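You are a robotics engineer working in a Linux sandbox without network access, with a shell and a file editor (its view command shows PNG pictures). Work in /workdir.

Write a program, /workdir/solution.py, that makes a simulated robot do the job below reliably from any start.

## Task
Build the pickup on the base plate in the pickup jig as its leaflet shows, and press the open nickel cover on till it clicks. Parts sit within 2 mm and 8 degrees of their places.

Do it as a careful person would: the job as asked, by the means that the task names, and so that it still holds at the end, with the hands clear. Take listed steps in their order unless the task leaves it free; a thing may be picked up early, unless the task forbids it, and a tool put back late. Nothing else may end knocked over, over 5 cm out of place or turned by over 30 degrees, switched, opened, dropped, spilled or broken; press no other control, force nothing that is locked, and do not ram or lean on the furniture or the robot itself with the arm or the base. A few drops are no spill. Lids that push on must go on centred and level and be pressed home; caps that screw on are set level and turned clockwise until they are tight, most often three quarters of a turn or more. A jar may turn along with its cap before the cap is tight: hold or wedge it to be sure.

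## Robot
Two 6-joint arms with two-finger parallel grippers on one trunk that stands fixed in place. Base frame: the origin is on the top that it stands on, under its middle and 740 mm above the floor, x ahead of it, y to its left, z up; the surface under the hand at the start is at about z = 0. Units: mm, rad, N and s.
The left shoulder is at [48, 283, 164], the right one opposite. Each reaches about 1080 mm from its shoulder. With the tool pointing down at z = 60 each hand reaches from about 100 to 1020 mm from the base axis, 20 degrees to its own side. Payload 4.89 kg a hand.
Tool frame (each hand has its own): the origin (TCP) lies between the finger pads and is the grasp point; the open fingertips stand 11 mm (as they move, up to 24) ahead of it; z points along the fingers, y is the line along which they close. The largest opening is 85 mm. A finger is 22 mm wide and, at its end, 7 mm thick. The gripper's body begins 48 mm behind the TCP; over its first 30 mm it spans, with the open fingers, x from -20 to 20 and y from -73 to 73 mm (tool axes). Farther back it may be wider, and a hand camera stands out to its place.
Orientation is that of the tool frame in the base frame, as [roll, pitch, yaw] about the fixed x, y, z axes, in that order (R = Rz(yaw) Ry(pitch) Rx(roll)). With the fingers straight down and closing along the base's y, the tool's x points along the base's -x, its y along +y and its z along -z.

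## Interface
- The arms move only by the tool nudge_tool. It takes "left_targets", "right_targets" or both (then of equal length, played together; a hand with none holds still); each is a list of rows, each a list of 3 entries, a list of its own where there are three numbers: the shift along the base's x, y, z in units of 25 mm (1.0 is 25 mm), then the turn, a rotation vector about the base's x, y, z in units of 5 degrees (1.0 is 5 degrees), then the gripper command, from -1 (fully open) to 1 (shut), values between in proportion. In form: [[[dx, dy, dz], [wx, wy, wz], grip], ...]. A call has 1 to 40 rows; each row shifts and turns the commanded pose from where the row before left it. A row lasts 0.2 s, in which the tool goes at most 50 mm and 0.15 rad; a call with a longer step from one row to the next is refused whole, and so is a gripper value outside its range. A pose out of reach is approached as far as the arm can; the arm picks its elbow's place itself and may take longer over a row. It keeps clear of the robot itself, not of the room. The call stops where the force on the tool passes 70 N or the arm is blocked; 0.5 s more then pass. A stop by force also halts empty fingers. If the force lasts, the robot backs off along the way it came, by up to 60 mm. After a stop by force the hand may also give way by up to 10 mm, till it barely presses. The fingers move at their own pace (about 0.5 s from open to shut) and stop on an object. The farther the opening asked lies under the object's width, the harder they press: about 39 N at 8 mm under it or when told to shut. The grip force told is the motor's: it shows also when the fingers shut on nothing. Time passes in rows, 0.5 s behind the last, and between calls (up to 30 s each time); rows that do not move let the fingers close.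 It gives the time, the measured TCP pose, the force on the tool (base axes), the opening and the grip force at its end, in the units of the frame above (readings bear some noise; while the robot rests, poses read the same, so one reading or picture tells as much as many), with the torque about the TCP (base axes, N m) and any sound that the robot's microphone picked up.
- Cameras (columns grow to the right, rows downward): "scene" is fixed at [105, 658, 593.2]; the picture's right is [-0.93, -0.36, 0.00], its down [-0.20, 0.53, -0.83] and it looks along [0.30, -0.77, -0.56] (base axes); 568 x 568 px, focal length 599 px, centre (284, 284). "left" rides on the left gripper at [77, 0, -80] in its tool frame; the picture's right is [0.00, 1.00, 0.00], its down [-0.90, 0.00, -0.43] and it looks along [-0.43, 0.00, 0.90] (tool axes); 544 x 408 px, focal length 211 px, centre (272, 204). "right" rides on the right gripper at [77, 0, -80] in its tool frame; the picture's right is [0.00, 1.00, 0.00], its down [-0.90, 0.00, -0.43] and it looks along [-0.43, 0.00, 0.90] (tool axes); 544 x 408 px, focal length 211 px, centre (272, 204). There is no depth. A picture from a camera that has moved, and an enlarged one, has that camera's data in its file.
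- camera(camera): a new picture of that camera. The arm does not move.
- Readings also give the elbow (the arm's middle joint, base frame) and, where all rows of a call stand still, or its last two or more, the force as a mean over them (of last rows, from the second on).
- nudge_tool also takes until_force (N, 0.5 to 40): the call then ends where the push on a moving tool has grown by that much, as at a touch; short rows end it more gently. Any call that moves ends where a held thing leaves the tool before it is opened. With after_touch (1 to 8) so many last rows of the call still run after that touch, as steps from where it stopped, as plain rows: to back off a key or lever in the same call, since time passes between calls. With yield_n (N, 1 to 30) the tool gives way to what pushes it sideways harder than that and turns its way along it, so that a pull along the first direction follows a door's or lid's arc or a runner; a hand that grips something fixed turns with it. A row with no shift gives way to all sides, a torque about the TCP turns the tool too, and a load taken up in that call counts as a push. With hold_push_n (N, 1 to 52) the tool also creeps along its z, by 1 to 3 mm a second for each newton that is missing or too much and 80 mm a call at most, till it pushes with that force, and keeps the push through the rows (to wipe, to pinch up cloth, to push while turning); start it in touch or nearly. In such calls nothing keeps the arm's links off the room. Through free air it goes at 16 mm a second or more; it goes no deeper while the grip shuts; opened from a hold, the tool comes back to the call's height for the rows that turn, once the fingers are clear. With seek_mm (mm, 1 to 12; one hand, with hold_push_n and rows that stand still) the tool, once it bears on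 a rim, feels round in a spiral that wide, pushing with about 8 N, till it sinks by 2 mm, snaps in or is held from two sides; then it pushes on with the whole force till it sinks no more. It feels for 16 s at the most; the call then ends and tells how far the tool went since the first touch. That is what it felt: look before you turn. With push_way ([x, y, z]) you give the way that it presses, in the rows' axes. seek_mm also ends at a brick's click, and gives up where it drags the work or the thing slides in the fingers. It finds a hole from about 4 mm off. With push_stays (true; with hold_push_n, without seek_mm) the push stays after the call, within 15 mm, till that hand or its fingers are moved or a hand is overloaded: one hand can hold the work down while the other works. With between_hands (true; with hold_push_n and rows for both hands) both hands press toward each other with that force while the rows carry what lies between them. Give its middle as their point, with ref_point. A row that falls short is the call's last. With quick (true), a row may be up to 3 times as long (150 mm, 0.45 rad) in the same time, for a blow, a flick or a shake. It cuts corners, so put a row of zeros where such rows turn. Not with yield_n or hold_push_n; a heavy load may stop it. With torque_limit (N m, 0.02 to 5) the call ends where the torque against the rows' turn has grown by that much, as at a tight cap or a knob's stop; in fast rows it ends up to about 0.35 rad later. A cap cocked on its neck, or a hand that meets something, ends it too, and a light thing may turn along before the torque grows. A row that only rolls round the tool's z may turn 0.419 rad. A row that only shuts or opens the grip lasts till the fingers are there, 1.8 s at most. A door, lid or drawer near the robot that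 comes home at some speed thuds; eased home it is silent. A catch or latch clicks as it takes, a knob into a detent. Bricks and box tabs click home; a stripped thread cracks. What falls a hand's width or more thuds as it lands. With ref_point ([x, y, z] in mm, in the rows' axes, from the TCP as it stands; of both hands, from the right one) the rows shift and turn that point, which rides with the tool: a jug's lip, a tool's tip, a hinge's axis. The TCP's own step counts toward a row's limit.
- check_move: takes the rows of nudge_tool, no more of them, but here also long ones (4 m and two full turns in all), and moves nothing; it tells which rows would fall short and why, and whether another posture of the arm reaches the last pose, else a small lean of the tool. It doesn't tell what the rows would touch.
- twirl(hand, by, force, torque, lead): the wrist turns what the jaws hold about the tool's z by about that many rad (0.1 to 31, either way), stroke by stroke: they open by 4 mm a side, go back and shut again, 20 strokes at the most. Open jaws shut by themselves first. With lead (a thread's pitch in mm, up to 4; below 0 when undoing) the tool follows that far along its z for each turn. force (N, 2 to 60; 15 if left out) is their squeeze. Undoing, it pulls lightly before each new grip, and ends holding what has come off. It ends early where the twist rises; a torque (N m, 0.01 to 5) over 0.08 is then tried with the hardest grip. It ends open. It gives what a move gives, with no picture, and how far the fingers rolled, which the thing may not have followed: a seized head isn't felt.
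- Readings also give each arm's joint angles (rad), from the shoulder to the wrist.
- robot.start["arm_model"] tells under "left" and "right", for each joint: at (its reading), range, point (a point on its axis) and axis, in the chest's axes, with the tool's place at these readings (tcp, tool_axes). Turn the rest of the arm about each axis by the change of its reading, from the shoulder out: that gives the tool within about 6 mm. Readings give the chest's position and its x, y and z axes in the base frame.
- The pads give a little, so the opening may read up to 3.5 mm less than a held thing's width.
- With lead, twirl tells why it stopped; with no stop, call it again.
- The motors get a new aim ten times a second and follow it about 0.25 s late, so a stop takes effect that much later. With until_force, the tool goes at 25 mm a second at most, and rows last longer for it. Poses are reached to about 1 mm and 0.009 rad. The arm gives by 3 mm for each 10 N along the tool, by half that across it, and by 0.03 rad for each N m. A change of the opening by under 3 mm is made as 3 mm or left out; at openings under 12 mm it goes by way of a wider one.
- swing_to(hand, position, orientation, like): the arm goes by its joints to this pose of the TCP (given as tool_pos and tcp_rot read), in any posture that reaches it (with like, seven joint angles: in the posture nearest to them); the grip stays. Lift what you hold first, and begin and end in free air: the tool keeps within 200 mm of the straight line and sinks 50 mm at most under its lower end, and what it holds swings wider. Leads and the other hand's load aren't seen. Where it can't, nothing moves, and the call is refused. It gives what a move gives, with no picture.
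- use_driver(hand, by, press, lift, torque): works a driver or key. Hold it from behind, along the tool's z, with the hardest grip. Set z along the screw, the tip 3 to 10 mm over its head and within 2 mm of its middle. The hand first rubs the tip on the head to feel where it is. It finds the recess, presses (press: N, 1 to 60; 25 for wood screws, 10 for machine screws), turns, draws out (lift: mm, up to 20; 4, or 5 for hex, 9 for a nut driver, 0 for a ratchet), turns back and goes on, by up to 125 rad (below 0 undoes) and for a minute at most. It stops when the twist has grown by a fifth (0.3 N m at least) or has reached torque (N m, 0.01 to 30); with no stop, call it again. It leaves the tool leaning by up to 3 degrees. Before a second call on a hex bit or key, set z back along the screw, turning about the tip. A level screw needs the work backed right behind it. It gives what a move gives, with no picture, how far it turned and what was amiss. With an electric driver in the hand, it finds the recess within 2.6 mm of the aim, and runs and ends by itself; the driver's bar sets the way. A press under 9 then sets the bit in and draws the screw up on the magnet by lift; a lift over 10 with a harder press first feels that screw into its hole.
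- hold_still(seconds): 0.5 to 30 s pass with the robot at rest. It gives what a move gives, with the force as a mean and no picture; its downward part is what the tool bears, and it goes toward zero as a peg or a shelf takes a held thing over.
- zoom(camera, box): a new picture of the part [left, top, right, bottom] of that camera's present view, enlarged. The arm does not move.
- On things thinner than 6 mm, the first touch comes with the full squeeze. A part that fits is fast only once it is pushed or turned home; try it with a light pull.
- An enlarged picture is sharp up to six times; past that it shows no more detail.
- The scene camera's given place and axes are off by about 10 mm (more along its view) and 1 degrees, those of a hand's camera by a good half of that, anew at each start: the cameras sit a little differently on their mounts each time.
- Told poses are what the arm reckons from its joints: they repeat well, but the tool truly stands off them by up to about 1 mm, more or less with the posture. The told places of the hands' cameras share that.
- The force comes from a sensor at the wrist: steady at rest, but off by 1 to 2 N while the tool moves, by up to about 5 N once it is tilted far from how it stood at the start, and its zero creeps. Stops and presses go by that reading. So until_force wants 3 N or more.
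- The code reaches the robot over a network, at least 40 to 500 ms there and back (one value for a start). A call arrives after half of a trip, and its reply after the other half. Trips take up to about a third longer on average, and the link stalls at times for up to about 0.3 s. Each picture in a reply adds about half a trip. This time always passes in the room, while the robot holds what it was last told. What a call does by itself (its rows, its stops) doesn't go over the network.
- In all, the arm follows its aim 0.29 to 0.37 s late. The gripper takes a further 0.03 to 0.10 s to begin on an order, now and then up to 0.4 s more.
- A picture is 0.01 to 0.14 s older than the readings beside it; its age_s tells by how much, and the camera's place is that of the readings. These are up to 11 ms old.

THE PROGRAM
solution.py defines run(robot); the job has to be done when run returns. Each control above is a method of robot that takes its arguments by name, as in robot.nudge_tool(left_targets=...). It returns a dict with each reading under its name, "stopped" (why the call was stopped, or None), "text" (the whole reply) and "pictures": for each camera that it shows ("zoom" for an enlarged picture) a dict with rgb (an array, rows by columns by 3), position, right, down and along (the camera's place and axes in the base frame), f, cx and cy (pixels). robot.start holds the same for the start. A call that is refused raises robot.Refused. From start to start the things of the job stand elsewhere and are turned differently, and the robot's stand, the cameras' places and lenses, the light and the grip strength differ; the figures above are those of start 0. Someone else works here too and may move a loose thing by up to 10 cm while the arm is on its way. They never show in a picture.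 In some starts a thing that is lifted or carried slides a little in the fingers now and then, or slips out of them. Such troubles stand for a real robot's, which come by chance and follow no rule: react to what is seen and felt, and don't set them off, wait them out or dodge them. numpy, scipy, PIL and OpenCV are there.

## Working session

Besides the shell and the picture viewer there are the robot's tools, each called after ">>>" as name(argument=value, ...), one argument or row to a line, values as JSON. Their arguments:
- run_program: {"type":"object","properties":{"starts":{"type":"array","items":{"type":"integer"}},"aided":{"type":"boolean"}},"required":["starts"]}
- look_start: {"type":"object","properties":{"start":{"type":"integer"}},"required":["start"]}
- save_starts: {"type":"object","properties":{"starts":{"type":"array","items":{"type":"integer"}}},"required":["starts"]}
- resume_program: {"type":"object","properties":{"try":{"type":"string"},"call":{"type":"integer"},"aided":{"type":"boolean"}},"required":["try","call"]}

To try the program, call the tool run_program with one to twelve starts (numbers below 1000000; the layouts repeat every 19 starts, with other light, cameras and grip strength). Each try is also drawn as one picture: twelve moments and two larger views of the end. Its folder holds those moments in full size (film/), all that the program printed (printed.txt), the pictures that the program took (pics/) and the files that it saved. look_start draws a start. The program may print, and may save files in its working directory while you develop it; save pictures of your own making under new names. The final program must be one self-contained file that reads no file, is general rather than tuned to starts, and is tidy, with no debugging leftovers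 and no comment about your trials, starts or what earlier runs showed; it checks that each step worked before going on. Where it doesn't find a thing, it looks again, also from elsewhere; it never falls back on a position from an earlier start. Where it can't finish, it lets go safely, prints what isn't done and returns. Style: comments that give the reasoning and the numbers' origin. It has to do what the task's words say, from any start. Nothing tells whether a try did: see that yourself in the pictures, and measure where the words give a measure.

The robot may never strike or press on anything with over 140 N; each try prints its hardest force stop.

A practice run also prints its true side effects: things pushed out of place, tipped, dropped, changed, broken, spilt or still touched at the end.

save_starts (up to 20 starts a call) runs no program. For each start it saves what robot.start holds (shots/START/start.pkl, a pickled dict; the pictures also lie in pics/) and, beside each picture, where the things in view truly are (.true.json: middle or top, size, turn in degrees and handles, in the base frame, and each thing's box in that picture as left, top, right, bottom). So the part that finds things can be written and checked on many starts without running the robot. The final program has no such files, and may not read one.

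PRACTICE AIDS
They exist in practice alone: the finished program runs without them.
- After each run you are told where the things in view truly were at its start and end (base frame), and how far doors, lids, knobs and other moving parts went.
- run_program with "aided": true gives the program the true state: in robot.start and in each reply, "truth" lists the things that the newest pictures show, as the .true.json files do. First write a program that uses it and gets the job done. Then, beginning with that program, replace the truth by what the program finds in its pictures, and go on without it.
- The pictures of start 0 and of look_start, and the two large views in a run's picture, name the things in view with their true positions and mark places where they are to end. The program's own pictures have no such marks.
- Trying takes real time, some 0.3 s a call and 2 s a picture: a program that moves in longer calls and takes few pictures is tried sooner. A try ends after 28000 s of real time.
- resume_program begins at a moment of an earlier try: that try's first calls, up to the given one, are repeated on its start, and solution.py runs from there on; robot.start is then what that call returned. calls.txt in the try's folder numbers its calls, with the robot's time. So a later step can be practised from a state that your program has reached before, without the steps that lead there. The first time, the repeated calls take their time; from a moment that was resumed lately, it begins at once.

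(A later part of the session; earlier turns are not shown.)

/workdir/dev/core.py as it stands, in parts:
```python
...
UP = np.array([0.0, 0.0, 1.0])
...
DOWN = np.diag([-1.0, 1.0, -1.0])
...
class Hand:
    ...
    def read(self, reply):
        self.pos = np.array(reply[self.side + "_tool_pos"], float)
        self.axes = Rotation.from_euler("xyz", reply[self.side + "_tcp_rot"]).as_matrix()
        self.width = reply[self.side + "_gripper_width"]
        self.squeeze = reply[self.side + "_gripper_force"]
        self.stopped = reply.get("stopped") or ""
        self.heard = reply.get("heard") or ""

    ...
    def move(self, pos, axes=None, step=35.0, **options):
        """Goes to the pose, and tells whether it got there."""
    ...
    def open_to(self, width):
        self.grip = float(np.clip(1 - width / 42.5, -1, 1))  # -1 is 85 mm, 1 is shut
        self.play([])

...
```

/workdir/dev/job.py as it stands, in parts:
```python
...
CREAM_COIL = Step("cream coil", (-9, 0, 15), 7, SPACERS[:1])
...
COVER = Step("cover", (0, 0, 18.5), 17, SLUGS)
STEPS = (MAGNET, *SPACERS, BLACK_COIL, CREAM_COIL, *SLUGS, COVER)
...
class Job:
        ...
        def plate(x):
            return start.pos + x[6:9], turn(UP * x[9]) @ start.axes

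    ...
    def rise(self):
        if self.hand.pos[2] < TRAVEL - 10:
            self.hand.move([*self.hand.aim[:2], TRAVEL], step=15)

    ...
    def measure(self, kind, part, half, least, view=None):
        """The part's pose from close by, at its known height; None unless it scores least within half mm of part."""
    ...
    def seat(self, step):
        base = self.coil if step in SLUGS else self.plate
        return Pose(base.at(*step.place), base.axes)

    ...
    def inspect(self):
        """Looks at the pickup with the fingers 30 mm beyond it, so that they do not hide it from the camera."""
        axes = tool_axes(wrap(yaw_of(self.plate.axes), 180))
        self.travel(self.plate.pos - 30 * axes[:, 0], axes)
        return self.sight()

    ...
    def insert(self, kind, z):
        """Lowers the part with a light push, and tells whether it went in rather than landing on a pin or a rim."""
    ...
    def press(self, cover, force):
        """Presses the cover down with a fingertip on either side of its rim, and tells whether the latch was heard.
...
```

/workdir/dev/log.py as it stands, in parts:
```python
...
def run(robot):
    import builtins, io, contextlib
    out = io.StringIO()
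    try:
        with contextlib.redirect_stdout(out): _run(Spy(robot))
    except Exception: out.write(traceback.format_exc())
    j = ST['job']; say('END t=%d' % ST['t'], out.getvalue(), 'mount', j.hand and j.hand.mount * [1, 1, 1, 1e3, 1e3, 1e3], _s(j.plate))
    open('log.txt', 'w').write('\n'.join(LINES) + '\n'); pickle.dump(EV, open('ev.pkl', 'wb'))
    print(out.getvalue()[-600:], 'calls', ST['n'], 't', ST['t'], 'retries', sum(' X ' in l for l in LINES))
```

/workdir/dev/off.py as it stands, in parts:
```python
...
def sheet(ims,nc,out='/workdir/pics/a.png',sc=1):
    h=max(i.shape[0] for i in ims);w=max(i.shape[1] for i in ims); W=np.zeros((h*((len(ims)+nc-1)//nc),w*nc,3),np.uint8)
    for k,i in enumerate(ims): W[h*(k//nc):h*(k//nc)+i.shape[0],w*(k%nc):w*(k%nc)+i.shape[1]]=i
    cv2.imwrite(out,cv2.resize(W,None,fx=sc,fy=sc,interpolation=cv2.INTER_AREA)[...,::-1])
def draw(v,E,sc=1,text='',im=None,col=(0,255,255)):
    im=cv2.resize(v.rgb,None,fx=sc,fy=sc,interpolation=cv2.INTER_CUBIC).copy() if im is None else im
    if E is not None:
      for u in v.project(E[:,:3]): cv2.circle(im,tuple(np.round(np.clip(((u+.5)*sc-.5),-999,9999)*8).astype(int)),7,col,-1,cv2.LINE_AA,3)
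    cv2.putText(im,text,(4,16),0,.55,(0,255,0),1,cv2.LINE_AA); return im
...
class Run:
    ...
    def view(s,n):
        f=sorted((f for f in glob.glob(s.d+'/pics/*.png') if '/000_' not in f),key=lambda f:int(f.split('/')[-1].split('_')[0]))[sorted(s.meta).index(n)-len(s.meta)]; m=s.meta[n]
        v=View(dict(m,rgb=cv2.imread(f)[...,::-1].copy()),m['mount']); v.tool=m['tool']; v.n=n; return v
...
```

View /workdir/pics/a.png

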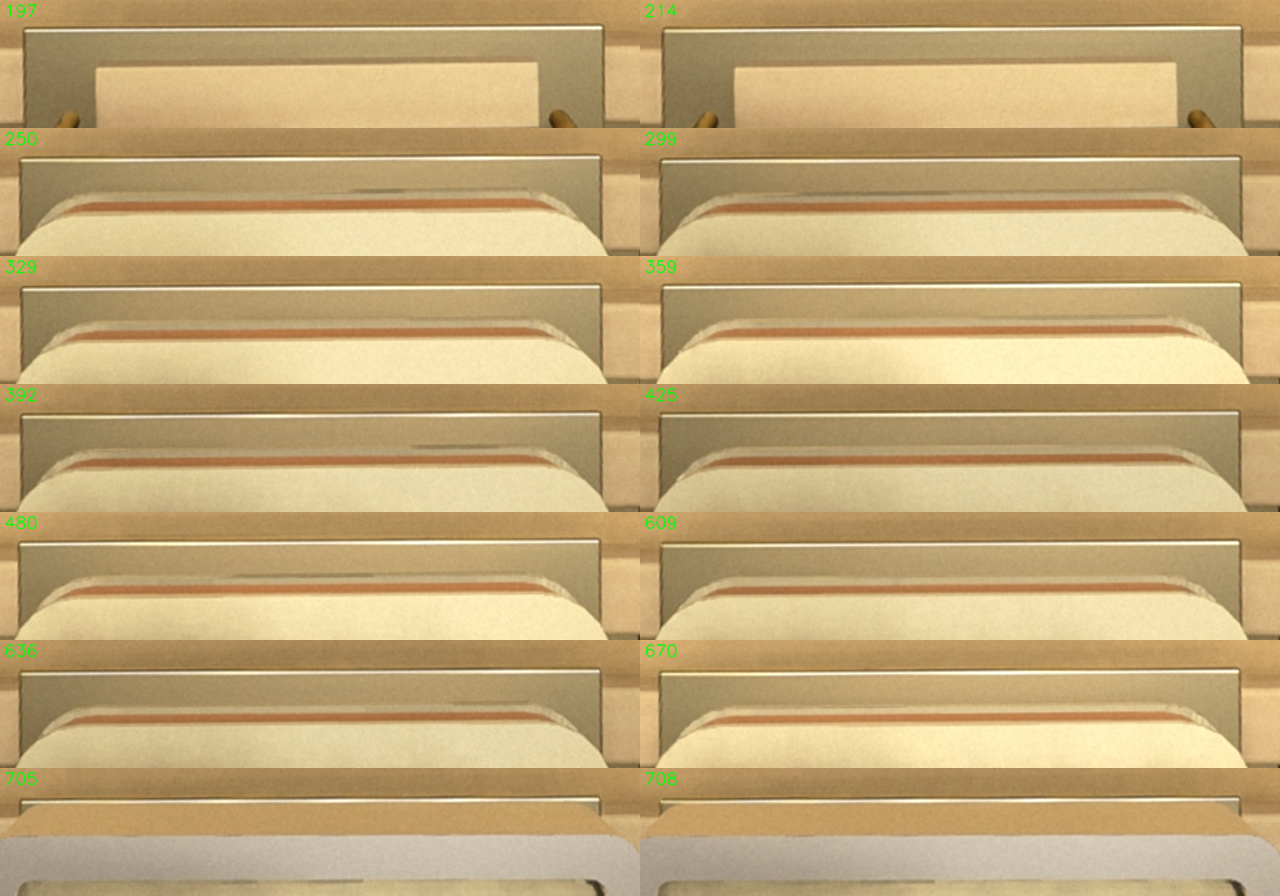

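```bash
cd /workdir; cat > dev/e_truth.py <<'E'
def tell(job,tag):
    h=job.hand; job.rise(); out={}
    for dx in (0,-25):
        h.move([job.plate.pos[0]+dx,job.plate.pos[1],220],DOWN)
        r=h.robot.camera(camera=h.side)
        for t in r.get('truth') or []:
            if t['name'] in ('bar magnet','maple spacer','cream slug coil','black screw coil','open nickel cover','pickup base plate'): out[(t['name'].split()[-2][:5],*t['centre'],t['yaw'])]=1
    print(tag,' '.join('%s(%d,%d,%d,%d)'%k for k in sorted(out)))
def exp(job):
    job.to_do=[]; h=job.hand
    tell(job,'before')
    cover = job.measure("cover", job.seat(COVER), 3.5, 0.75, job.inspect())
    print('click',job.press(cover,32))
    tell(job,'after')
E
python dev/res.py 040_start130 705 dev/e_truth.py
```

```text
(no output)
```

>>> resume_program(
  try="040_start130",
  call=705,
  aided=true,
)

```text
start 130: the program ran to its end; ended at 964 s after 19 calls; force stops 0; side effects: none; picture: runs/042_start130/film.png
truly, at the start (base frame, mm): bar magnet middle [322.0, 155.0, 16.0], turned -86.0 degrees; maple spacer middle [278.0, 150.0, 16.0], turned -90.0 degrees; maple spacer middle [362.0, 150.0, 16.0], turned -90.0 degrees; cream slug coil middle [233.0, 83.0, 6.0], turned 91.0 degrees; black screw coil middle [216.0, -101.0, 6.0], turned 44.0 degrees; pole slug middle [461.0, 109.0, 7.0], turned -17.0 degrees; open nickel cover middle [438.0, 58.0, 9.0], turned 171.0 degrees; pickup leaflet middle [629.0, 0.0, 133.0], turned -90.0 degrees; tuner leaflet middle [629.0, 610.0, 133.0], turned -90.0 degrees; white bone nut middle [465.0, 475.0, 5.0], turned -90.0 degrees; pickup base plate middle [341.0, -13.0, 24.0], turned -90.0 degrees
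truly, at the end (base frame, mm): cream slug coil middle [327.0, -1.0, 35.0], turned 90.0 degrees; black screw coil middle [345.0, -1.0, 35.0], turned 90.0 degrees; pole slug middle [326.0, 3.0, 38.0], turned -18.0 degrees; pole slug middle [327.0, -17.0, 38.0], turned 179.0 degrees; pole slug middle [327.0, 13.0, 38.0], turned 8.0 degrees; pole slug middle [327.0, -7.0, 38.0], turned -90.0 degrees; pole slug middle [327.0, 23.0, 38.0], turned -2.0 degrees; pole slug middle [326.0, -27.0, 38.0], turned -135.0 degrees; open nickel cover middle [335.0, -1.0, 35.0], turned 90.0 degrees; pickup base plate middle [341.0, -14.0, 24.0], turned -90.0 degrees; pickup leaflet middle [629.0, 0.0, 133.0], turned -90.0 degrees; ukulele tuner middle [319.0, 318.0, 21.0], turned -90.0 degrees; tuner nut middle [250.0, 318.0, 3.0], turned -90.0 degrees; brass tuner washer middle [400.0, 340.0, 15.0], turned -90.0 degrees; cracked bridge middle [355.0, -350.0, 8.0], turned -90.0 degrees; ukulele tuner middle [319.0, 368.0, 21.0], turned -90.0 degrees
before bar(336,-2,28,-90) base(341,-14,24,-90) maple(325,0,28,88) maple(350,-1,28,-90) nicke(335,-1,36,90) screw(345,-1,35,90) slug(327,-1,35,90)
click True
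after bar(336,-2,28,-90) base(341,-14,24,-90) maple(324,0,28,88) maple(350,-1,28,-90) nicke(335,-1,35,90) screw(345,-1,35,90) slug(327,-1,35,90)
 calls 19 t 963.6 retries 0
```

```bash
cd /workdir; cat > dev/e_truth2.py <<'E'
def tell(job,tag):
    h=job.hand; job.rise(); out={}
    for dx in (0,-25):
        h.move([job.plate.pos[0]+dx,job.plate.pos[1],220],DOWN)
        r=h.robot.camera(camera=h.side)
        for t in r.get('truth') or []:
            if t['name'] in ('bar magnet','maple spacer','cream slug coil','black screw coil','open nickel cover','pickup base plate'): out[(t['name'].split()[-2][:2],*t['centre'][:2],t['yaw'])]=1
    print(tag,' '.join('%s(%d,%d,%d)'%k for k in sorted(out) if abs(k[1]-335)<20 and abs(k[2])<20))
def exp(job):
    h=job.hand; job.coil=job.seat(CREAM_COIL); job.to_do=list(STEPS[5:])
    _a=job.attempt
    def attempt(step):
        tell(job,step.kind[:2]); _a(step)
    job.attempt=attempt
    job.inspect()
    _build(job)
    tell(job,'end')
E
sed -i 's/print(out.getvalue()\[-600:\]/print(out.getvalue()[-1500:]/' dev/log.py; python dev/res.py 040_start130 250 dev/e_truth2.py 5
```

```text
(no output)
```

>>> resume_program(
  try="040_start130",
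  call=250,
  aided=true,
)

```text
start 130: the program ran to its end; ended at 732 s after 310 calls; force stops 0; side effects: none; picture: runs/043_start130/film.png
truly, at the start (base frame, mm): bar magnet middle [322.0, 155.0, 16.0], turned -86.0 degrees; maple spacer middle [278.0, 150.0, 16.0], turned -90.0 degrees; maple spacer middle [362.0, 150.0, 16.0], turned -90.0 degrees; cream slug coil middle [233.0, 83.0, 6.0], turned 91.0 degrees; black screw coil middle [216.0, -101.0, 6.0], turned 44.0 degrees; pole slug middle [461.0, 109.0, 7.0], turned -17.0 degrees; open nickel cover middle [438.0, 58.0, 9.0], turned 171.0 degrees; pickup leaflet middle [629.0, 0.0, 133.0], turned -90.0 degrees; tuner leaflet middle [629.0, 610.0, 133.0], turned -90.0 degrees; white bone nut middle [465.0, 475.0, 5.0], turned -90.0 degrees; pickup base plate middle [341.0, -13.0, 24.0], turned -90.0 degrees
truly, at the end (base frame, mm): cream slug coil middle [326.0, -1.0, 35.0], turned 90.0 degrees; black screw coil middle [345.0, -1.0, 35.0], turned 90.0 degrees; pole slug middle [326.0, 14.0, 38.0], turned -16.0 degrees; pole slug middle [326.0, -7.0, 38.0], turned 165.0 degrees; pole slug middle [327.0, 4.0, 38.0], turned 10.0 degrees; pole slug middle [326.0, -17.0, 38.0], turned -99.0 degrees; pole slug middle [326.0, 24.0, 38.0], turned 75.0 degrees; pole slug middle [326.0, -26.0, 38.0], turned -136.0 degrees; open nickel cover middle [335.0, -1.0, 35.0], turned 91.0 degrees; pickup base plate middle [341.0, -14.0, 24.0], turned -90.0 degrees; pickup leaflet middle [629.0, 0.0, 133.0], turned -90.0 degrees; ukulele tuner middle [319.0, 318.0, 21.0], turned -90.0 degrees; tuner nut middle [250.0, 318.0, 3.0], turned -90.0 degrees; brass tuner washer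 middle [400.0, 340.0, 15.0], turned -90.0 degrees; cracked bridge middle [355.0, -350.0, 8.0], turned -90.0 degrees; ukulele tuner middle [319.0, 368.0, 21.0], turned -90.0 degrees
sl ba(336,-2,-90) ba(341,-14,-90) ma(323,-1,90) ma(349,-1,-90) sc(345,-1,90) sl(327,-1,90)
sl ba(336,-2,-90) ba(341,-14,-90) ma(323,-1,90) ma(349,-1,-90) sc(345,-1,90) sl(327,-1,90)
sl ba(335,-2,-89) ba(341,-14,-90) ma(322,-1,91) ma(349,0,-90) sc(344,-1,91) sl(326,-1,90)
sl ba(335,-2,-89) ba(341,-14,-90) ma(322,-1,91) ma(349,0,-90) sc(344,-1,91) sl(326,-1,90)
sl ba(335,-2,-89) ba(341,-14,-90) ma(322,-1,91) ma(349,0,-90) sc(344,-1,91) sl(326,-1,90)
sl ba(335,-2,-89) ba(341,-14,-89) ma(322,-1,91) ma(349,0,-89) sc(344,-1,91) sl(326,-1,90)
co ba(335,-2,-89) ba(341,-14,-90) ma(322,-1,91) ma(349,0,-89) sc(344,-1,91) sl(326,-1,90)
end ba(335,-2,-90) ba(341,-14,-90) ma(322,-1,90) ma(349,-1,-90) ni(335,-1,91) sc(345,-1,90) sl(326,-1,90)
 calls 310 t 732.0 retries 0
```

```bash
cd /workdir; awk '$1>=250' runs/040_start130/log.txt | grep -E "STOP|!!|insert|X |match cream|grasp ->|> grasp|line_up" | cut -c1-150 | sed 's/   */ /g'
```

```text
 250 match cream coil d[0.60 -0.60 0.00] s0.98 fit P(325.67 -1.52 41.03 y0.5 t0.0 s0.89)
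 273 > grasp [G(0,0,6) P(252.07 -22.87 14.03 y-0.0 t0.0 s1.00)] t=379
 290 match cream coil d[0.60 -0.60 0.00] s0.98 fit P(325.64 -1.50 41.03 y0.5 t0.0 s0.90)
 293 line_up [slug(0, -25.0)] -> None at [331.50 -25.90 76.20] F [0.30 0.20 0.30] w 4.9 q 33.4 
 294 insert [slug 63.29] -> True
 299 match cream coil d[0.00 0.00 0.00] s0.93 fit P(325.67 -1.49 41.03 y0.5 t0.0 s0.82)
 304 > grasp [G(0,0,6) P(437.80 172.07 14.03 y-0.0 t0.0 s1.00)] t=414
 321 match cream coil d[0.00 0.30 0.00] s0.94 fit P(325.61 -1.30 41.03 y0.5 t0.0 s0.87)
 323 line_up [slug(0, -15.0)] -> None at [332.20 -16.10 75.40] F [-0.10 0.00 0.40] w 4.9 q 33.3 
 324 insert [slug 62.81] -> True
 329 match cream coil d[0.00 0.00 0.00] s0.90 fit P(325.67 -1.40 41.03 y0.6 t0.0 s0.80)
 334 > grasp [G(0,0,6) P(422.13 -123.77 14.03 y-0.0 t0.0 s1.00)] t=448
 351 match cream coil d[0.00 0.30 0.00] s0.88 fit P(325.69 -1.28 41.03 y0.6 t0.0 s0.79)
 353 line_up [slug(0, -5.0)] -> None at [331.50 -6.30 75.30] F [0.40 0.10 0.00] w 4.9 q 33.0 
 354 insert [slug 62.60] -> True
 359 match cream coil d[-0.30 0.00 0.00] s0.88 fit P(325.38 -1.36 41.03 y0.6 t0.0 s0.80)
 364 > grasp [G(0,0,6) P(460.07 108.86 14.03 y-0.0 t0.0 s1.00)] t=481
 381 match cream coil d[0.30 0.30 0.00] s0.80 fit P(325.67 -1.23 41.03 y0.6 t0.0 s0.74)
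 386 line_up [slug(0, 5.0)] -> None at [330.40 3.90 76.60] F [0.30 0.10 -0.10] w 4.9 q 33.8 
 387 insert [slug 63.41] -> True
 392 match cream coil d[-0.30 0.00 0.00] s0.83 fit P(325.60 -1.39 41.03 y0.6 t0.0 s0.74)
 397 > grasp [G(-15,0,6) P(485.49 -131.44 14.03 y-0.0 t0.0 s1.00)] t=518
 414 match cream coil d[-0.30 0.00 0.00] s0.77 fit P(325.53 -1.53 41.03 y0.6 t0.0 s0.72)
 419 line_up [slug(0, 15.0)] -> None at [330.90 14.50 76.00] F [0.10 0.10 0.10] w 4.9 q 33.3 
 420 insert [slug 63.10] -> True
 425 match cream coil d[0.00 0.30 0.00] s0.79 fit P(325.47 -1.52 41.03 y0.6 t0.0 s0.69)
 462 > grasp [G(0,0,6) P(163.59 -73.43 14.03 y-0.0 t0.0 s1.00)] t=599
 475 !! None stopped in row 8 (left hand): the held thing left the tool; the commanded pose is now the measured one
 475 X put Lost('the part slipped out of the fingers')
 480 match cream coil d[0.00 0.00 0.00] s0.80 fit P(325.51 -1.51 41.03 y0.5 t0.0 s0.68)
 538 > grasp [G(90,0,0) P(285.43 -8.84 2.47 y-81.5 t0.0 s0.96)] t=689
 546 lower [[285.89 -8.84 23.41]] -> 10.99 at [286.00 -9.10 34.40] F [0.20 0.40 1.10] w 14.0 q 0.1 STOP
 547 > grasp [G(0,0,0) P(285.43 -8.84 2.47 y-81.5 t0.0 s0.96)] t=700
 556 lower [[286.52 -8.24 23.52]] -> 10.48 at [287.30 -7.90 34.00] F [0.10 0.30 1.10] w 22.9 q 0.0 STOP
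 557 > grasp [G(-90,0,0) P(285.43 -8.84 2.47 y-81.5 t0.0 s0.96)] t=713
 566 lower [[287.43 -9.01 23.41]] -> 10.89 at [287.30 -9.10 34.30] F [0.00 0.50 1.10] w 14.0 q 0.0 STOP
 567 > grasp [G(0,0,10) P(285.43 -8.84 2.47 y-81.5 t0.0 s0.96)] t=727
 576 lower [[287.98 -17.76 23.52]] -> 10.58 at [288.60 -18.10 34.10] F [0.10 0.10 1.00] w 22.9 q 0.1 STOP
 577 > grasp [G(0,0,-10) P(285.43 -8.84 2.47 y-81.5 t0.0 s0.96)] t=740
 586 lower [[285.35 1.86 23.52]] -> 10.58 at [286.00 2.20 34.10] F [0.30 0.30 1.10] w 22.9 q 0.1 STOP
 587 > grasp [G(90,-12,-7) P(285.43 -8.84 2.47 y-81.5 t0.0 s0.96)] t=751
 603 lower [[174.64 -71.60 23.71] 3.00 0.80] -> 2.09 at [175.30 -71.50 25.80] F [0.10 -0.10 1.10] w 4.9 q 33.0 STOP
 609 match cream coil d[0.00 0.30 0.00] s0.81 fit P(325.69 -1.44 41.03 y0.5 t0.0 s0.66)
 615 > grasp [G(-90,-65,-9) P(174.71 -73.86 2.47 y13.8 t0.0 s0.96)] t=797
 630 lower [[174.64 -71.60 24.28] 3.00 0.80] -> 2.32 at [174.60 -71.00 26.60] F [0.30 0.40 0.60] w 4.3 q 34.1 STOP
 636 match cream coil d[0.00 0.00 0.00] s0.81 fit P(325.76 -1.41 41.03 y0.6 t0.0 s0.62)
 643 > grasp [G(0,0,6) P(177.68 -86.50 14.03 y-0.0 t0.0 s1.00)] t=845
 660 match cream coil d[0.00 0.00 0.00] s0.73 fit P(325.80 -1.51 41.03 y0.5 t0.0 s0.70)
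 664 line_up [slug(0, 25.0)] -> None at [332.10 23.30 75.70] F [0.70 0.40 0.70] w 4.9 q 32.8 
 665 insert [slug 63.09] -> True
 670 match cream coil d[-0.30 0.00 0.00] s0.75 fit P(325.74 -1.49 41.03 y0.4 t0.0 s0.70)
 675 > grasp [G(0,0,0) P(436.47 58.45 17.13 y81.0 t0.0 s0.94)] t=888
 690 match cream coil d[-0.60 0.30 0.00] s0.76 fit P(325.45 -1.37 41.03 y0.5 t0.0 s0.62)
 693 match cream coil d[0.30 0.30 0.00] s0.70 fit P(325.75 -1.40 41.03 y0.5 t0.0 s0.63)
 698 line_up [cover(0, 0)] -> None at [334.50 -1.80 66.50] F [0.70 0.50 0.10] w 72.7 q 30.6 
 699 insert [cover 47.46] -> True
 711 !! snap stopped in row 34 (left hand): the force on the tool changed by as much as was asked; the commanded pose now lies on the row's line, as
 711 lower [[334.61 -1.46 43.80] 32 0.70] -> 17.90 at [334.70 -2.70 61.70] F [-0.40 2.00 5.00] w 60.5 q 1.5 STOP
```

```bash
cd /workdir; sed '/^def exp/,$d' dev/e_truth2.py > dev/e_truth3.py; cat >> dev/e_truth3.py <<'E'
def exp(job):
    tell(job,'now')
    for k in range(4): job.hand.robot.hold_still(seconds=30)
    tell(job,'later')
E
python dev/res.py 040_start130 480 dev/e_truth3.py
```

```text
(no output)
```

>>> resume_program(
  try="040_start130",
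  call=480,
  aided=true,
)

```text
start 130: the program ran to its end; ended at 752 s after 14 calls; force stops 0; side effects: none; picture: runs/044_start130/film.png
truly, at the start (base frame, mm): bar magnet middle [322.0, 155.0, 16.0], turned -86.0 degrees; maple spacer middle [278.0, 150.0, 16.0], turned -90.0 degrees; maple spacer middle [362.0, 150.0, 16.0], turned -90.0 degrees; cream slug coil middle [233.0, 83.0, 6.0], turned 91.0 degrees; black screw coil middle [216.0, -101.0, 6.0], turned 44.0 degrees; pole slug middle [461.0, 109.0, 7.0], turned -17.0 degrees; open nickel cover middle [438.0, 58.0, 9.0], turned 171.0 degrees; pickup leaflet middle [629.0, 0.0, 133.0], turned -90.0 degrees; tuner leaflet middle [629.0, 610.0, 133.0], turned -90.0 degrees; white bone nut middle [465.0, 475.0, 5.0], turned -90.0 degrees; pickup base plate middle [341.0, -13.0, 24.0], turned -90.0 degrees
truly, at the end (base frame, mm): maple spacer middle [323.0, -1.0, 28.0], turned 90.0 degrees; cream slug coil middle [327.0, -1.0, 35.0], turned 90.0 degrees; black screw coil middle [345.0, -1.0, 35.0], turned 90.0 degrees; pole slug middle [327.0, -17.0, 38.0], turned 179.0 degrees; pole slug middle [327.0, 14.0, 38.0], turned 10.0 degrees; pole slug middle [327.0, -7.0, 38.0], turned -90.0 degrees; pole slug middle [362.0, 24.0, 12.0], turned 91.0 degrees; pole slug middle [326.0, -27.0, 38.0], turned -135.0 degrees; open nickel cover middle [438.0, 58.0, 9.0], turned 171.0 degrees; pickup base plate middle [341.0, -14.0, 24.0], turned -90.0 degrees; pickup leaflet middle [629.0, 0.0, 133.0], turned -90.0 degrees; ukulele tuner middle [319.0, 318.0, 21.0], turned -90.0 degrees; tuner nut middle [250.0, 318.0, 3.0], turned -90.0 degrees; brass tuner washer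 middle [400.0, 340.0, 15.0], turned -90.0 degrees; cracked bridge middle [355.0, -350.0, 8.0], turned -90.0 degrees; ukulele tuner middle [319.0, 368.0, 21.0], turned -90.0 degrees
now ba(341,-14,-90) ma(323,-1,90) sc(345,-1,90) sl(327,-1,90)
later ba(341,-14,-90) ma(323,-1,90) sc(345,-1,90) sl(327,-1,90)
 calls 14 t 752.2 retries 0
```

>>> resume_program(
  try="040_start130",
  call=670,
  aided=true,
)

```text
start 130: the program ran to its end; ended at 1008 s after 14 calls; force stops 0; side effects: none; picture: runs/045_start130/film.png
truly, at the start (base frame, mm): bar magnet middle [322.0, 155.0, 16.0], turned -86.0 degrees; maple spacer middle [278.0, 150.0, 16.0], turned -90.0 degrees; maple spacer middle [362.0, 150.0, 16.0], turned -90.0 degrees; cream slug coil middle [233.0, 83.0, 6.0], turned 91.0 degrees; black screw coil middle [216.0, -101.0, 6.0], turned 44.0 degrees; pole slug middle [461.0, 109.0, 7.0], turned -17.0 degrees; open nickel cover middle [438.0, 58.0, 9.0], turned 171.0 degrees; pickup leaflet middle [629.0, 0.0, 133.0], turned -90.0 degrees; tuner leaflet middle [629.0, 610.0, 133.0], turned -90.0 degrees; white bone nut middle [465.0, 475.0, 5.0], turned -90.0 degrees; pickup base plate middle [341.0, -13.0, 24.0], turned -90.0 degrees
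truly, at the end (base frame, mm): maple spacer middle [323.0, -1.0, 28.0], turned 90.0 degrees; cream slug coil middle [327.0, -1.0, 35.0], turned 90.0 degrees; black screw coil middle [345.0, -1.0, 35.0], turned 90.0 degrees; pole slug middle [327.0, -17.0, 38.0], turned 179.0 degrees; pole slug middle [327.0, 14.0, 38.0], turned 10.0 degrees; pole slug middle [327.0, -7.0, 38.0], turned -90.0 degrees; pole slug middle [362.0, 24.0, 12.0], turned 91.0 degrees; pole slug middle [327.0, -27.0, 38.0], turned -135.0 degrees; open nickel cover middle [438.0, 58.0, 9.0], turned 171.0 degrees; pickup base plate middle [341.0, -14.0, 24.0], turned -90.0 degrees; pickup leaflet middle [629.0, 0.0, 133.0], turned -90.0 degrees; ukulele tuner middle [319.0, 318.0, 21.0], turned -90.0 degrees; tuner nut middle [250.0, 318.0, 3.0], turned -90.0 degrees; brass tuner washer middle [400.0, 340.0, 15.0], turned -90.0 degrees; cracked bridge middle [355.0, -350.0, 8.0], turned -90.0 degrees; ukulele tuner middle [319.0, 368.0, 21.0], turned -90.0 degrees
now ba(341,-14,-90) ma(323,-1,90) sc(345,-1,90) sl(327,-1,90)
later ba(341,-14,-90) ma(323,-1,90) sc(345,-1,90) sl(327,-1,90)
 calls 14 t 1007.8 retries 0
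```

```bash
cd /workdir; awk '$1>=468 && $1<=482' runs/040_start130/log.txt | cut -c1-170; python - <<'E'
exec(open('/workdir/dev/off.py').read())
R=Run('040_start130')
ns=[425,480,690,693,705]
ims=[]
for n in [425,480,670,690]:
    v=R.view(n); ims.append(draw(v,None,1,str(n)))
sheet(ims,2,sc=1.15)
E
```

```text
 468    match slug d[0.00 -0.45 0.00] s0.93 fit P(163.81 -73.47 14.03 y-0.0 t0.0 s0.92)
 470    lower [[169.81 -73.47 32.91]] -> -0.41 at [169.50 -74.00 32.50] F [0.10 0.50 0.50] w 12.8 q 0.1 
 471    open_to [0.38] -> None at [169.50 -74.10 32.60] F [0.20 0.10 1.00] w 4.9 q 33.3 
 472   grasp  -> True
 472  take  -> G(0,0,6)
 472  > put [slug(0, 25.0)] t=613
 475   !! None stopped in row 8 (left hand): the held thing left the tool; the commanded pose is now the measured one
 475   X put Lost('the part slipped out of the fingers')
 475  > release [] t=617
 476   open_to [8.00] -> None at [360.50 23.40 94.90] F [-0.30 -0.10 -0.10] w 7.9 q 0.0 
 477 > inspect [] t=620
 480  match cream coil d[0.00 0.00 0.00] s0.80 fit P(325.51 -1.51 41.03 y0.5 t0.0 s0.68)
 480  match black coil d[0.60 -0.90 0.00] s0.95 fit P(343.77 -1.68 41.03 y0.4 t0.0 s0.87)
 480 inspect  -> V480
 480  match slug top d[-0.30 -0.60 0.00] s0.51 fit P(324.83 23.05 44.03 y0.5 t0.0 s0.52)
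 480 seated [slug(0, 25.0) V480] -> False
 480 > attempt [slug(0, 25.0)] t=621
 482  candidates [slug [[[360.40 23.40 0.03] V482]] 40] -> [[P(321.90 1.90 14.03 y-0.0 t0.0 s0.74) [352.45 18.43 361.37]]]
```

View /workdir/pics/a.png

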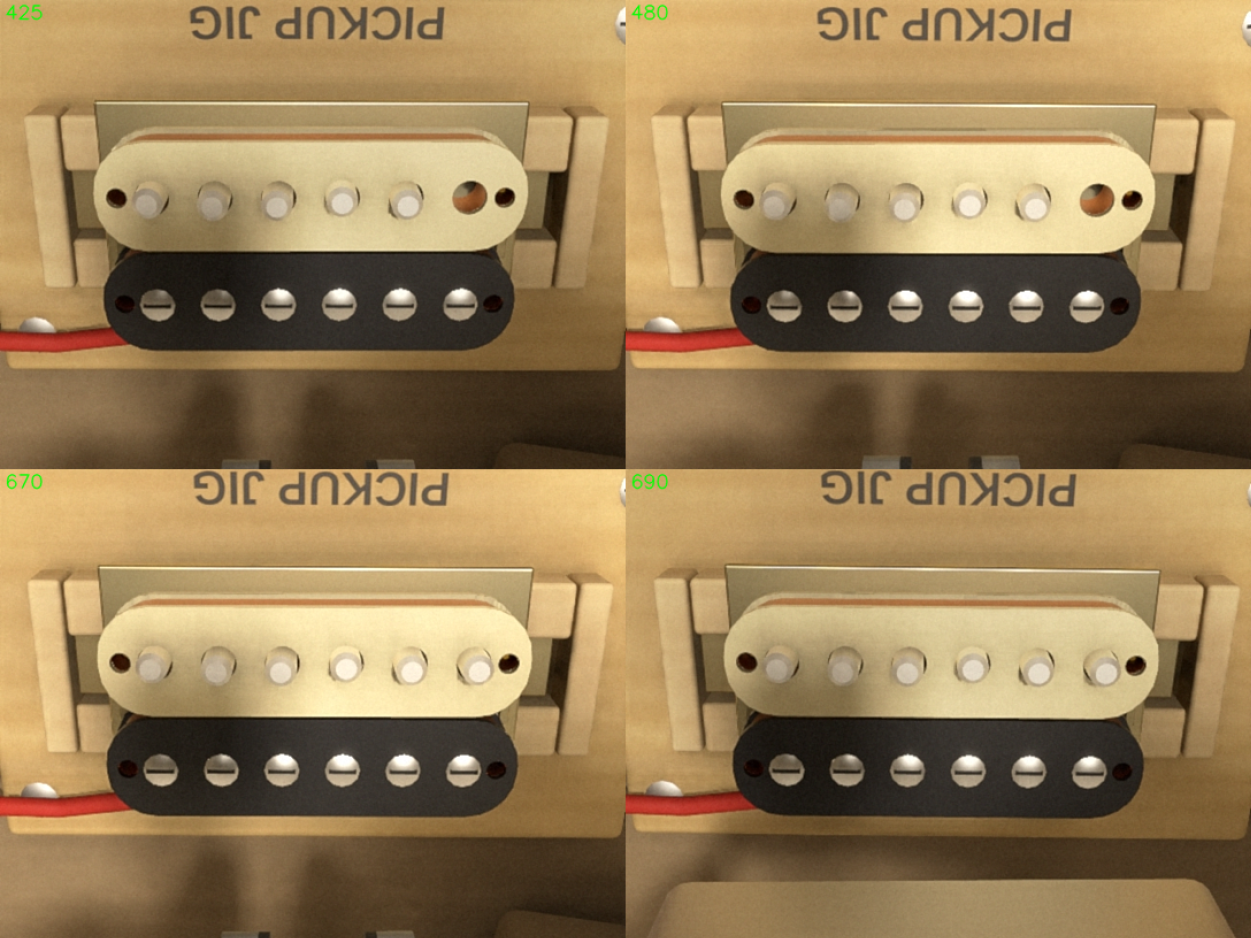

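```bash
cd /workdir; sed '/^def exp/,$d' dev/e_truth2.py > dev/e_truth3.py; cat >> dev/e_truth3.py <<'E'
def exp(job):
    tell(job,'now')
E
python dev/res.py 040_start130 702 dev/e_truth3.py; sed -n 696,704p runs/040_start130/calls.txt
```

```text
696 918.4 s nudge_tool
697 919.5 s nudge_tool
698 920.7 s nudge_tool
699 927.8 s nudge_tool
700 929.4 s nudge_tool
701 931.3 s nudge_tool
702 932.7 s nudge_tool
703 932.7 s check_move
704 933.9 s nudge_tool
```

>>> resume_program(
  try="040_start130",
  call=702,
  aided=true,
)

```text
start 130: the program ran to its end; ended at 937 s after 6 calls; force stops 0; side effects: none; picture: runs/046_start130/film.png
truly, at the start (base frame, mm): bar magnet middle [322.0, 155.0, 16.0], turned -86.0 degrees; maple spacer middle [278.0, 150.0, 16.0], turned -90.0 degrees; maple spacer middle [362.0, 150.0, 16.0], turned -90.0 degrees; cream slug coil middle [233.0, 83.0, 6.0], turned 91.0 degrees; black screw coil middle [216.0, -101.0, 6.0], turned 44.0 degrees; pole slug middle [461.0, 109.0, 7.0], turned -17.0 degrees; open nickel cover middle [438.0, 58.0, 9.0], turned 171.0 degrees; pickup leaflet middle [629.0, 0.0, 133.0], turned -90.0 degrees; tuner leaflet middle [629.0, 610.0, 133.0], turned -90.0 degrees; white bone nut middle [465.0, 475.0, 5.0], turned -90.0 degrees; pickup base plate middle [341.0, -13.0, 24.0], turned -90.0 degrees
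truly, at the end (base frame, mm): cream slug coil middle [327.0, -1.0, 35.0], turned 90.0 degrees; black screw coil middle [345.0, -1.0, 35.0], turned 90.0 degrees; open nickel cover middle [335.0, -1.0, 36.0], turned 90.0 degrees; pickup base plate middle [341.0, -14.0, 24.0], turned -90.0 degrees; pickup leaflet middle [629.0, 0.0, 133.0], turned -90.0 degrees; ukulele tuner middle [319.0, 318.0, 21.0], turned -90.0 degrees; tuner nut middle [250.0, 318.0, 3.0], turned -90.0 degrees; brass tuner washer middle [400.0, 340.0, 15.0], turned -90.0 degrees; cracked bridge middle [355.0, -350.0, 8.0], turned -90.0 degrees; ukulele tuner middle [319.0, 368.0, 21.0], turned -90.0 degrees; brass tuner washer middle [400.0, 380.0, 15.0], turned -90.0 degrees
now ba(341,-14,-90) ni(335,-1,90) sc(345,-1,90) sl(327,-1,90)
 calls 6 t 936.9 retries 0
```

```bash
cd /workdir; head -3 runs/042_start130/calls.txt; tail -3 runs/042_start130/calls.txt; wc -l runs/042_start130/calls.txt; python - <<'E'
import glob,re,numpy as np
# how far the plate's near edge is not logged; use the cover's measured shift against its aim as a hint
for d in sorted(glob.glob('/workdir/runs/03[89]*')+glob.glob('/workdir/runs/040*')):
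    L=open(d+'/log.txt').read().split('\n')
    i=max(k for k,l in enumerate(L) if 'insert [cover' in l)
    P=lambda l:np.array([float(x) for x in re.search(r'fit P\((\S+) (\S+) \S+ y(\S+)',l).groups()])
    pl=[P(l) for l in L[:i] if "match plate" in l and 'fit' in l][-1]
    cr=[P(l) for l in L[:i] if "match cream" in l and 'fit' in l][-1]; bl=[P(l) for l in L[:i] if "match black" in l and 'fit' in l][-1]
    cv=[P(l) for l in L[i:] if "match cover" in l and 'fit' in l][0]
    print(d[-3:],'coils-plate',np.round((cr+bl)/2-pl,1),'cover-coils',np.round(cv-(cr+bl)/2,1),re.search(r'-> (\S+) .* (F \[.*\])',L[i-1]).groups())
E
```

```text
1 3.3 s nudge_tool
2 5.9 s nudge_tool
3 5.9 s camera
722 962.4 s nudge_tool
723 962.5 s camera
724 963.6 s nudge_tool
724 runs/042_start130/calls.txt
100 coils-plate [ 0.6 -0.2  0.4] cover-coils [-0.8 -0.3 -0.2] ('3.05', 'F [-0.50 2.30 1.50]')
101 coils-plate [ 0.7  0.3 -0. ] cover-coils [-0.4 -0.9  0.2] ('2.39', 'F [-0.30 0.60 5.90]')
102 coils-plate [ 0.1 -1.3  0.4] cover-coils [0. 0. 0.] ('2.71', 'F [-0.20 -0.20 1.30]')
103 coils-plate [ 0.1 -0.6 -0. ] cover-coils [ 0.1  0.2 -0.2] ('2.65', 'F [-0.60 -0.60 1.60]')
104 coils-plate [ 0.8  0.8 -0. ] cover-coils [ 0.3 -0.6  0. ] ('2.75', 'F [-0.50 0.80 1.40]')
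105 coils-plate [-0.   0.2  0.2] cover-coils [ 0.  -0.4 -0.1] ('3.03', 'F [0.10 -0.10 0.80]')
106 coils-plate [ 0.  -0.6 -0.4] cover-coils [ 0.2 -0.3 -0.2] ('2.80', 'F [-0.20 0.90 2.00]')
107 coils-plate [ 0.5 -0.7  0.2] cover-coils [ 0.  -0.3  0.2] ('2.71', 'F [-0.50 -0.20 0.40]')
108 coils-plate [ 0.  -1.  -0.1] cover-coils [ 0.1 -0.4 -0.2] ('2.76', 'F [-0.20 0.40 2.40]')
109 coils-plate [ 0.2 -0.9  0. ] cover-coils [-1.6 -0.1 -0.2] ('3.40', 'F [0.10 0.80 1.10]')
110 coils-plate [-0.1 -0.6  0.2] cover-coils [0.1 0.1 0. ] ('2.87', 'F [0.40 -0.50 1.30]')
111 coils-plate [ 0.1 -0.2 -0. ] cover-coils [ 0.1 -0.2 -0. ] ('2.72', 'F [0.30 -0.40 1.80]')
112 coils-plate [ 0.3 -0.5  0. ] cover-coils [ 0.1 -0.2  0.3] ('2.62', 'F [-0.30 0.30 0.80]')
113 coils-plate [ 0.1  0.  -0.4] cover-coils [0.3 0.1 0. ] ('2.83', 'F [-0.20 -0.40 2.00]')
114 coils-plate [ 0.  -0.1  0.2] cover-coils [ 0.5 -0.1  0.2] ('2.47', 'F [-1.00 0.50 5.40]')
115 coils-plate [0.  0.3 0.3] cover-coils [-0.6  0.6  0.4] ('2.55', 'F [-0.80 0.80 2.00]')
116 coils-plate [ 0.3 -0.8  0.4] cover-coils [0.1 0.1 0.2] ('2.66', 'F [-0.30 0.60 0.90]')
117 coils-plate [ 0.2  0.4 -0.2] cover-coils [ 0.6  0.1 -0.1] ('2.87', 'F [0.10 -0.70 1.50]')
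118 coils-plate [0.2 0.6 0.1] cover-coils [ 0.5 -0.   0. ] ('2.30', 'F [-0.50 -0.10 1.20]')
119 coils-plate [-0.3 -1.4  0.6] cover-coils [-0.3  0.6  0. ] ('2.76', 'F [0.60 0.40 1.80]')
120 coils-plate [ 0.4  0.1 -0.4] cover-coils [-0.5 -0.2 -0.1] ('3.46', 'F [1.20 0.50 1.30]')
121 coils-plate [-0.2 -0.7 -0.2] cover-coils [ 0.  -0.5  0.2] ('2.61', 'F [0.60 0.40 4.50]')
122 coils-plate [ 0.4 -0.8  0.4] cover-coils [ 0.1 -0.1 -0.2] ('2.58', 'F [-1.60 -0.50 4.80]')
123 coils-plate [-0.2 -0.5 -0.1] cover-coils [ 0.4  0.4 -0.1] ('3.05', 'F [0.00 0.00 1.40]')
124 coils-plate [ 0.4 -0.2 -0.1] cover-coils [0.2 0.8 0.1] ('3.11', 'F [0.60 -0.80 1.00]')
125 coils-plate [ 0.5 -1.  -0. ] cover-coils [-0.4  0.6 -0.2] ('2.60', 'F [-1.00 -0.20 1.40]')
126 coils-plate [-0.3  0.3 -0. ] cover-coils [-0.4  0.9  0.2] ('2.09', 'F [-0.80 0.30 5.90]')
127 coils-plate [ 0.9 -0.1 -0.2] cover-coils [0.2 0.3 0.4] ('3.29', 'F [0.40 -0.10 1.70]')
128 coils-plate [ 0.4 -0.4 -0.2] cover-coils [ 0.1 -0.4  0.2] ('2.64', 'F [1.20 0.80 1.50]')
129 coils-plate [-0.4 -0.9 -0.2] cover-coils [ 0.2 -0.1  0.2] ('3.40', 'F [0.00 0.70 0.90]')
130 coils-plate [ 0.8 -0.5  0. ] cover-coils [-0.2 -0.  -0.4] ('2.64', 'F [-0.80 1.10 5.70]')
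131 coils-plate [ 0.3 -0.5 -0.1] cover-coils [0.5 0.1 0.1] ('2.58', 'F [0.20 -0.90 1.90]')
132 coils-plate [-0.3 -1.1  0.2] cover-coils [ 0.4 -0.1  0.2] ('2.79', 'F [0.90 -0.20 1.80]')
133 coils-plate [-0.   0.   0.4] cover-coils [0.1 0.3 0.1] ('2.34', 'F [-0.10 0.20 5.50]')
134 coils-plate [0.6 0.1 0.5] cover-coils [ 0.5 -0.2  0.2] ('2.84', 'F [-0.10 -0.80 2.30]')
135 coils-plate [-0.1 -1.1  0.6] cover-coils [0.2 0.6 0.4] ('6.41', 'F [-1.10 0.50 1.40]')
```

```bash
cd /workdir; cat > dev/e_truth4.py <<'E'
def tell(job,tag):
    h=job.hand; out={}
    r=h.robot.camera(camera=h.side)
    for t in r.get('truth') or []:
        if t['name'] in ('bar magnet','maple spacer','cream slug coil','black screw coil','open nickel cover','pickup base plate'): out[(t['name'].split()[-2][:2],*t['centre'],t['yaw'])]=1
    print(tag,' '.join('%s(%d,%d,%d,%d)'%k for k in sorted(out) if abs(k[1]-335)<20 and abs(k[2])<20))
def exp(job):
    h=job.hand; h.aim=np.array([334.82,-1.37,h.pos[2]])
    tell(job,'above')
    job.insert('cover',47.46); tell(job,'in')
    job.held,h.loaded=None,False
    h.open_to(h.width+8); tell(job,'open')
    h.move(h.aim+UP*20,step=5); tell(job,'up')
E
python dev/res.py 040_start130 698 dev/e_truth4.py
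```

```text
(no output)
```

>>> resume_program(
  try="042_start130",
  call=698,
  aided=true,
)

```text
start 130: the program ran to its end; ended at 935 s after 9 calls; force stops 0; side effects: none; picture: runs/047_start130/film.png
truly, at the start (base frame, mm): bar magnet middle [322.0, 155.0, 16.0], turned -86.0 degrees; maple spacer middle [278.0, 150.0, 16.0], turned -90.0 degrees; maple spacer middle [362.0, 150.0, 16.0], turned -90.0 degrees; cream slug coil middle [233.0, 83.0, 6.0], turned 91.0 degrees; black screw coil middle [216.0, -101.0, 6.0], turned 44.0 degrees; pole slug middle [461.0, 109.0, 7.0], turned -17.0 degrees; open nickel cover middle [438.0, 58.0, 9.0], turned 171.0 degrees; pickup leaflet middle [629.0, 0.0, 133.0], turned -90.0 degrees; tuner leaflet middle [629.0, 610.0, 133.0], turned -90.0 degrees; white bone nut middle [465.0, 475.0, 5.0], turned -90.0 degrees; pickup base plate middle [341.0, -13.0, 24.0], turned -90.0 degrees
truly, at the end (base frame, mm): cream slug coil middle [327.0, -1.0, 35.0], turned 90.0 degrees; black screw coil middle [345.0, -1.0, 35.0], turned 90.0 degrees; pole slug middle [327.0, -16.0, 38.0], turned 174.0 degrees; pole slug middle [327.0, 14.0, 38.0], turned 9.0 degrees; pole slug middle [327.0, -6.0, 38.0], turned -88.0 degrees; pole slug middle [327.0, -26.0, 38.0], turned -138.0 degrees; open nickel cover middle [335.0, -1.0, 36.0], turned 90.0 degrees; pickup base plate middle [341.0, -14.0, 24.0], turned -90.0 degrees; pickup leaflet middle [629.0, 0.0, 133.0], turned -90.0 degrees
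above ba(341,-14,24,-90) ma(323,-1,28,90) ni(336,-1,54,90) sc(345,-1,35,90) sl(327,-1,35,90)
in ba(341,-14,24,-90) ni(336,-1,36,90) sc(345,-1,35,90) sl(327,-1,35,90)
open ba(341,-14,24,-90) ni(335,-1,36,90) sc(345,-1,35,90) sl(327,-1,35,90)
up ba(341,-14,24,-90) ni(335,-1,36,90) sc(345,-1,35,90) sl(327,-1,35,90)
 calls 9 t 934.7 retries 0
```

```bash
cd /workdir; sed '/^def exp/,$d' dev/e_truth4.py > dev/e_truth5.py; cat >> dev/e_truth5.py <<'E'
def exp(job):
    h=job.hand; top=np.array([334.82,-1.37,h.pos[2]]); h.aim=top.copy(); ax=h.aim_axes
    tell(job,'above')
    for d in ((0,0),(0,0),(0.6,0),(-0.6,0),(0,0.6),(0,-0.6),(0.5,0.5),(-0.5,-0.5)):
        h.move(top+[*d,0])
        ok=job.insert('cover',47.46); f=h.force
        h.loaded=False; h.open_to(h.width+8); h.open_to(63); h.loaded=True
        h.move([*h.aim[:2],top[2]],step=2); tell(job,'%s %s %s'%(d,ok,f))
    job.held,h.loaded=None,False
E
python dev/res.py 040_start130 698 dev/e_truth5.py
```

```text
(no output)
```

>>> resume_program(
  try="042_start130",
  call=698,
  aided=true,
)

```text
start 130: the program ran to its end; ended at 975 s after 31 calls; force stops 0; side effects: none; picture: runs/048_start130/film.png
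truly, at the start (base frame, mm): bar magnet middle [322.0, 155.0, 16.0], turned -86.0 degrees; maple spacer middle [278.0, 150.0, 16.0], turned -90.0 degrees; maple spacer middle [362.0, 150.0, 16.0], turned -90.0 degrees; cream slug coil middle [233.0, 83.0, 6.0], turned 91.0 degrees; black screw coil middle [216.0, -101.0, 6.0], turned 44.0 degrees; pole slug middle [461.0, 109.0, 7.0], turned -17.0 degrees; open nickel cover middle [438.0, 58.0, 9.0], turned 171.0 degrees; pickup leaflet middle [629.0, 0.0, 133.0], turned -90.0 degrees; tuner leaflet middle [629.0, 610.0, 133.0], turned -90.0 degrees; white bone nut middle [465.0, 475.0, 5.0], turned -90.0 degrees; pickup base plate middle [341.0, -13.0, 24.0], turned -90.0 degrees
truly, at the end (base frame, mm): cream slug coil middle [326.0, -1.0, 35.0], turned 90.0 degrees; black screw coil middle [344.0, -1.0, 35.0], turned 91.0 degrees; pole slug middle [327.0, -16.0, 38.0], turned 173.0 degrees; pole slug middle [326.0, 14.0, 38.0], turned 11.0 degrees; pole slug middle [326.0, -6.0, 38.0], turned -88.0 degrees; pole slug middle [326.0, -26.0, 38.0], turned -140.0 degrees; open nickel cover middle [334.0, -1.0, 36.0], turned 90.0 degrees; pickup base plate middle [341.0, -14.0, 24.0], turned -90.0 degrees; pickup leaflet middle [629.0, 0.0, 133.0], turned -90.0 degrees; brass thumb screw middle [320.0, -447.0, 62.0], turned -90.0 degrees
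above ba(341,-14,24,-90) ma(323,-1,28,90) ni(336,-1,54,90) sc(345,-1,35,90) sl(327,-1,35,90)
(0, 0) True [-0.5  0.8  1.1] ba(341,-14,24,-90) ni(335,-1,54,90) sc(345,-1,35,90) sl(327,-1,35,90)
(0, 0) True [0.2 0.5 1.7] ba(341,-14,24,-90) ni(335,-1,51,90) sc(345,-1,35,90) sl(327,-1,35,90)
(0.6, 0) True [0.5 0.6 1.3] ba(341,-14,24,-90) ni(335,-1,52,90) sc(345,-1,35,90) sl(327,-1,35,90)
(-0.6, 0) False [0.6 0.4 1.6] ba(341,-14,24,-90) ni(332,-2,43,90) sc(344,-1,35,91) sl(327,-1,35,90)
Traceback (most recent call last):
  File "solution.py", line 1340, in run
    with contextlib.redirect_stdout(out): _run(Spy(robot))
                                          ~~~~^^^^^^^^^^^^
  File "solution.py", line 1238, in run
    job.build()
    ~~~~~~~~~^^
  File "solution.py", line 1369, in exp
    h.move([*h.aim[:2],top[2]],step=2); tell(job,'%s %s %s'%(d,ok,f))
    ~~~~~~^^^^^^^^^^^^^^^^^^^^^^^^^^^^
  File "solution.py", line 188, in move
    raise Lost("the part slipped out of the fingers")
<run_path>.Lost: the part slipped out of the fingers
 calls 31 t 974.7 retries 0
```

```bash
cd /workdir
python - <<'E'
import glob,re,numpy as np
rows={}
for d in sorted(glob.glob('/workdir/runs/03[6789]*')+glob.glob('/workdir/runs/040*')):
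    L=open(d+'/log.txt').read().split('\n')
    P=lambda l:np.array([float(x) for x in re.search(r'fit P\((\S+) (\S+) \S+ y(\S+)',l).groups()])
    for i,l in enumerate(L):
        m=re.search(r'line_up \[(spacer|magnet)\((\S+), 0\)\].* at \[(\S+) (\S+)',l)
        if not m: continue
        lo=L[i+1]; left=float(re.search(r'-> (\S+)',lo)[1])-2.5
        if 'True' not in L[i+2]: continue
        pl0=[P(x) for x in L[:i] if 'match plate' in x and 'fit' in x][-1]
        j=next(k for k in range(i,len(L)) if 'seated' in L[k])
        if 'fit' not in L[j-1] or 'fit' not in L[j-2]: continue
        pl,sp=P(L[j-2]),P(L[j-1]); e=sp-pl; e[0]-=float(m[2]); e[2]=(e[2]+90)%180-90
        tx=float(m[3])-pl0[0]; ty=float(m[4])-pl0[1]
        rows.setdefault(m[1]+m[2],[]).append((left,*e,tx,ty,*(pl-pl0)[:2],d[-3:]))
for k,v in rows.items():
    a=np.array([x[:-1] for x in v]); print(k,len(v),'mean',a.mean(0).round(2),'sd',a.std(0).round(2))
    for x in sorted(v)[::-1][:7]: print('   left %.1f err %.1f %.1f %.1f tool %.1f %.1f plate moved %.1f %.1f %s'%x)
    print('   worst');
    for x in sorted(v,key=lambda x:-np.hypot(x[1],x[2]))[:6]: print('   left %.1f err %.1f %.1f %.1f tool %.1f %.1f plate moved %.1f %.1f %s'%x)
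E
```

```text
(no output)
```

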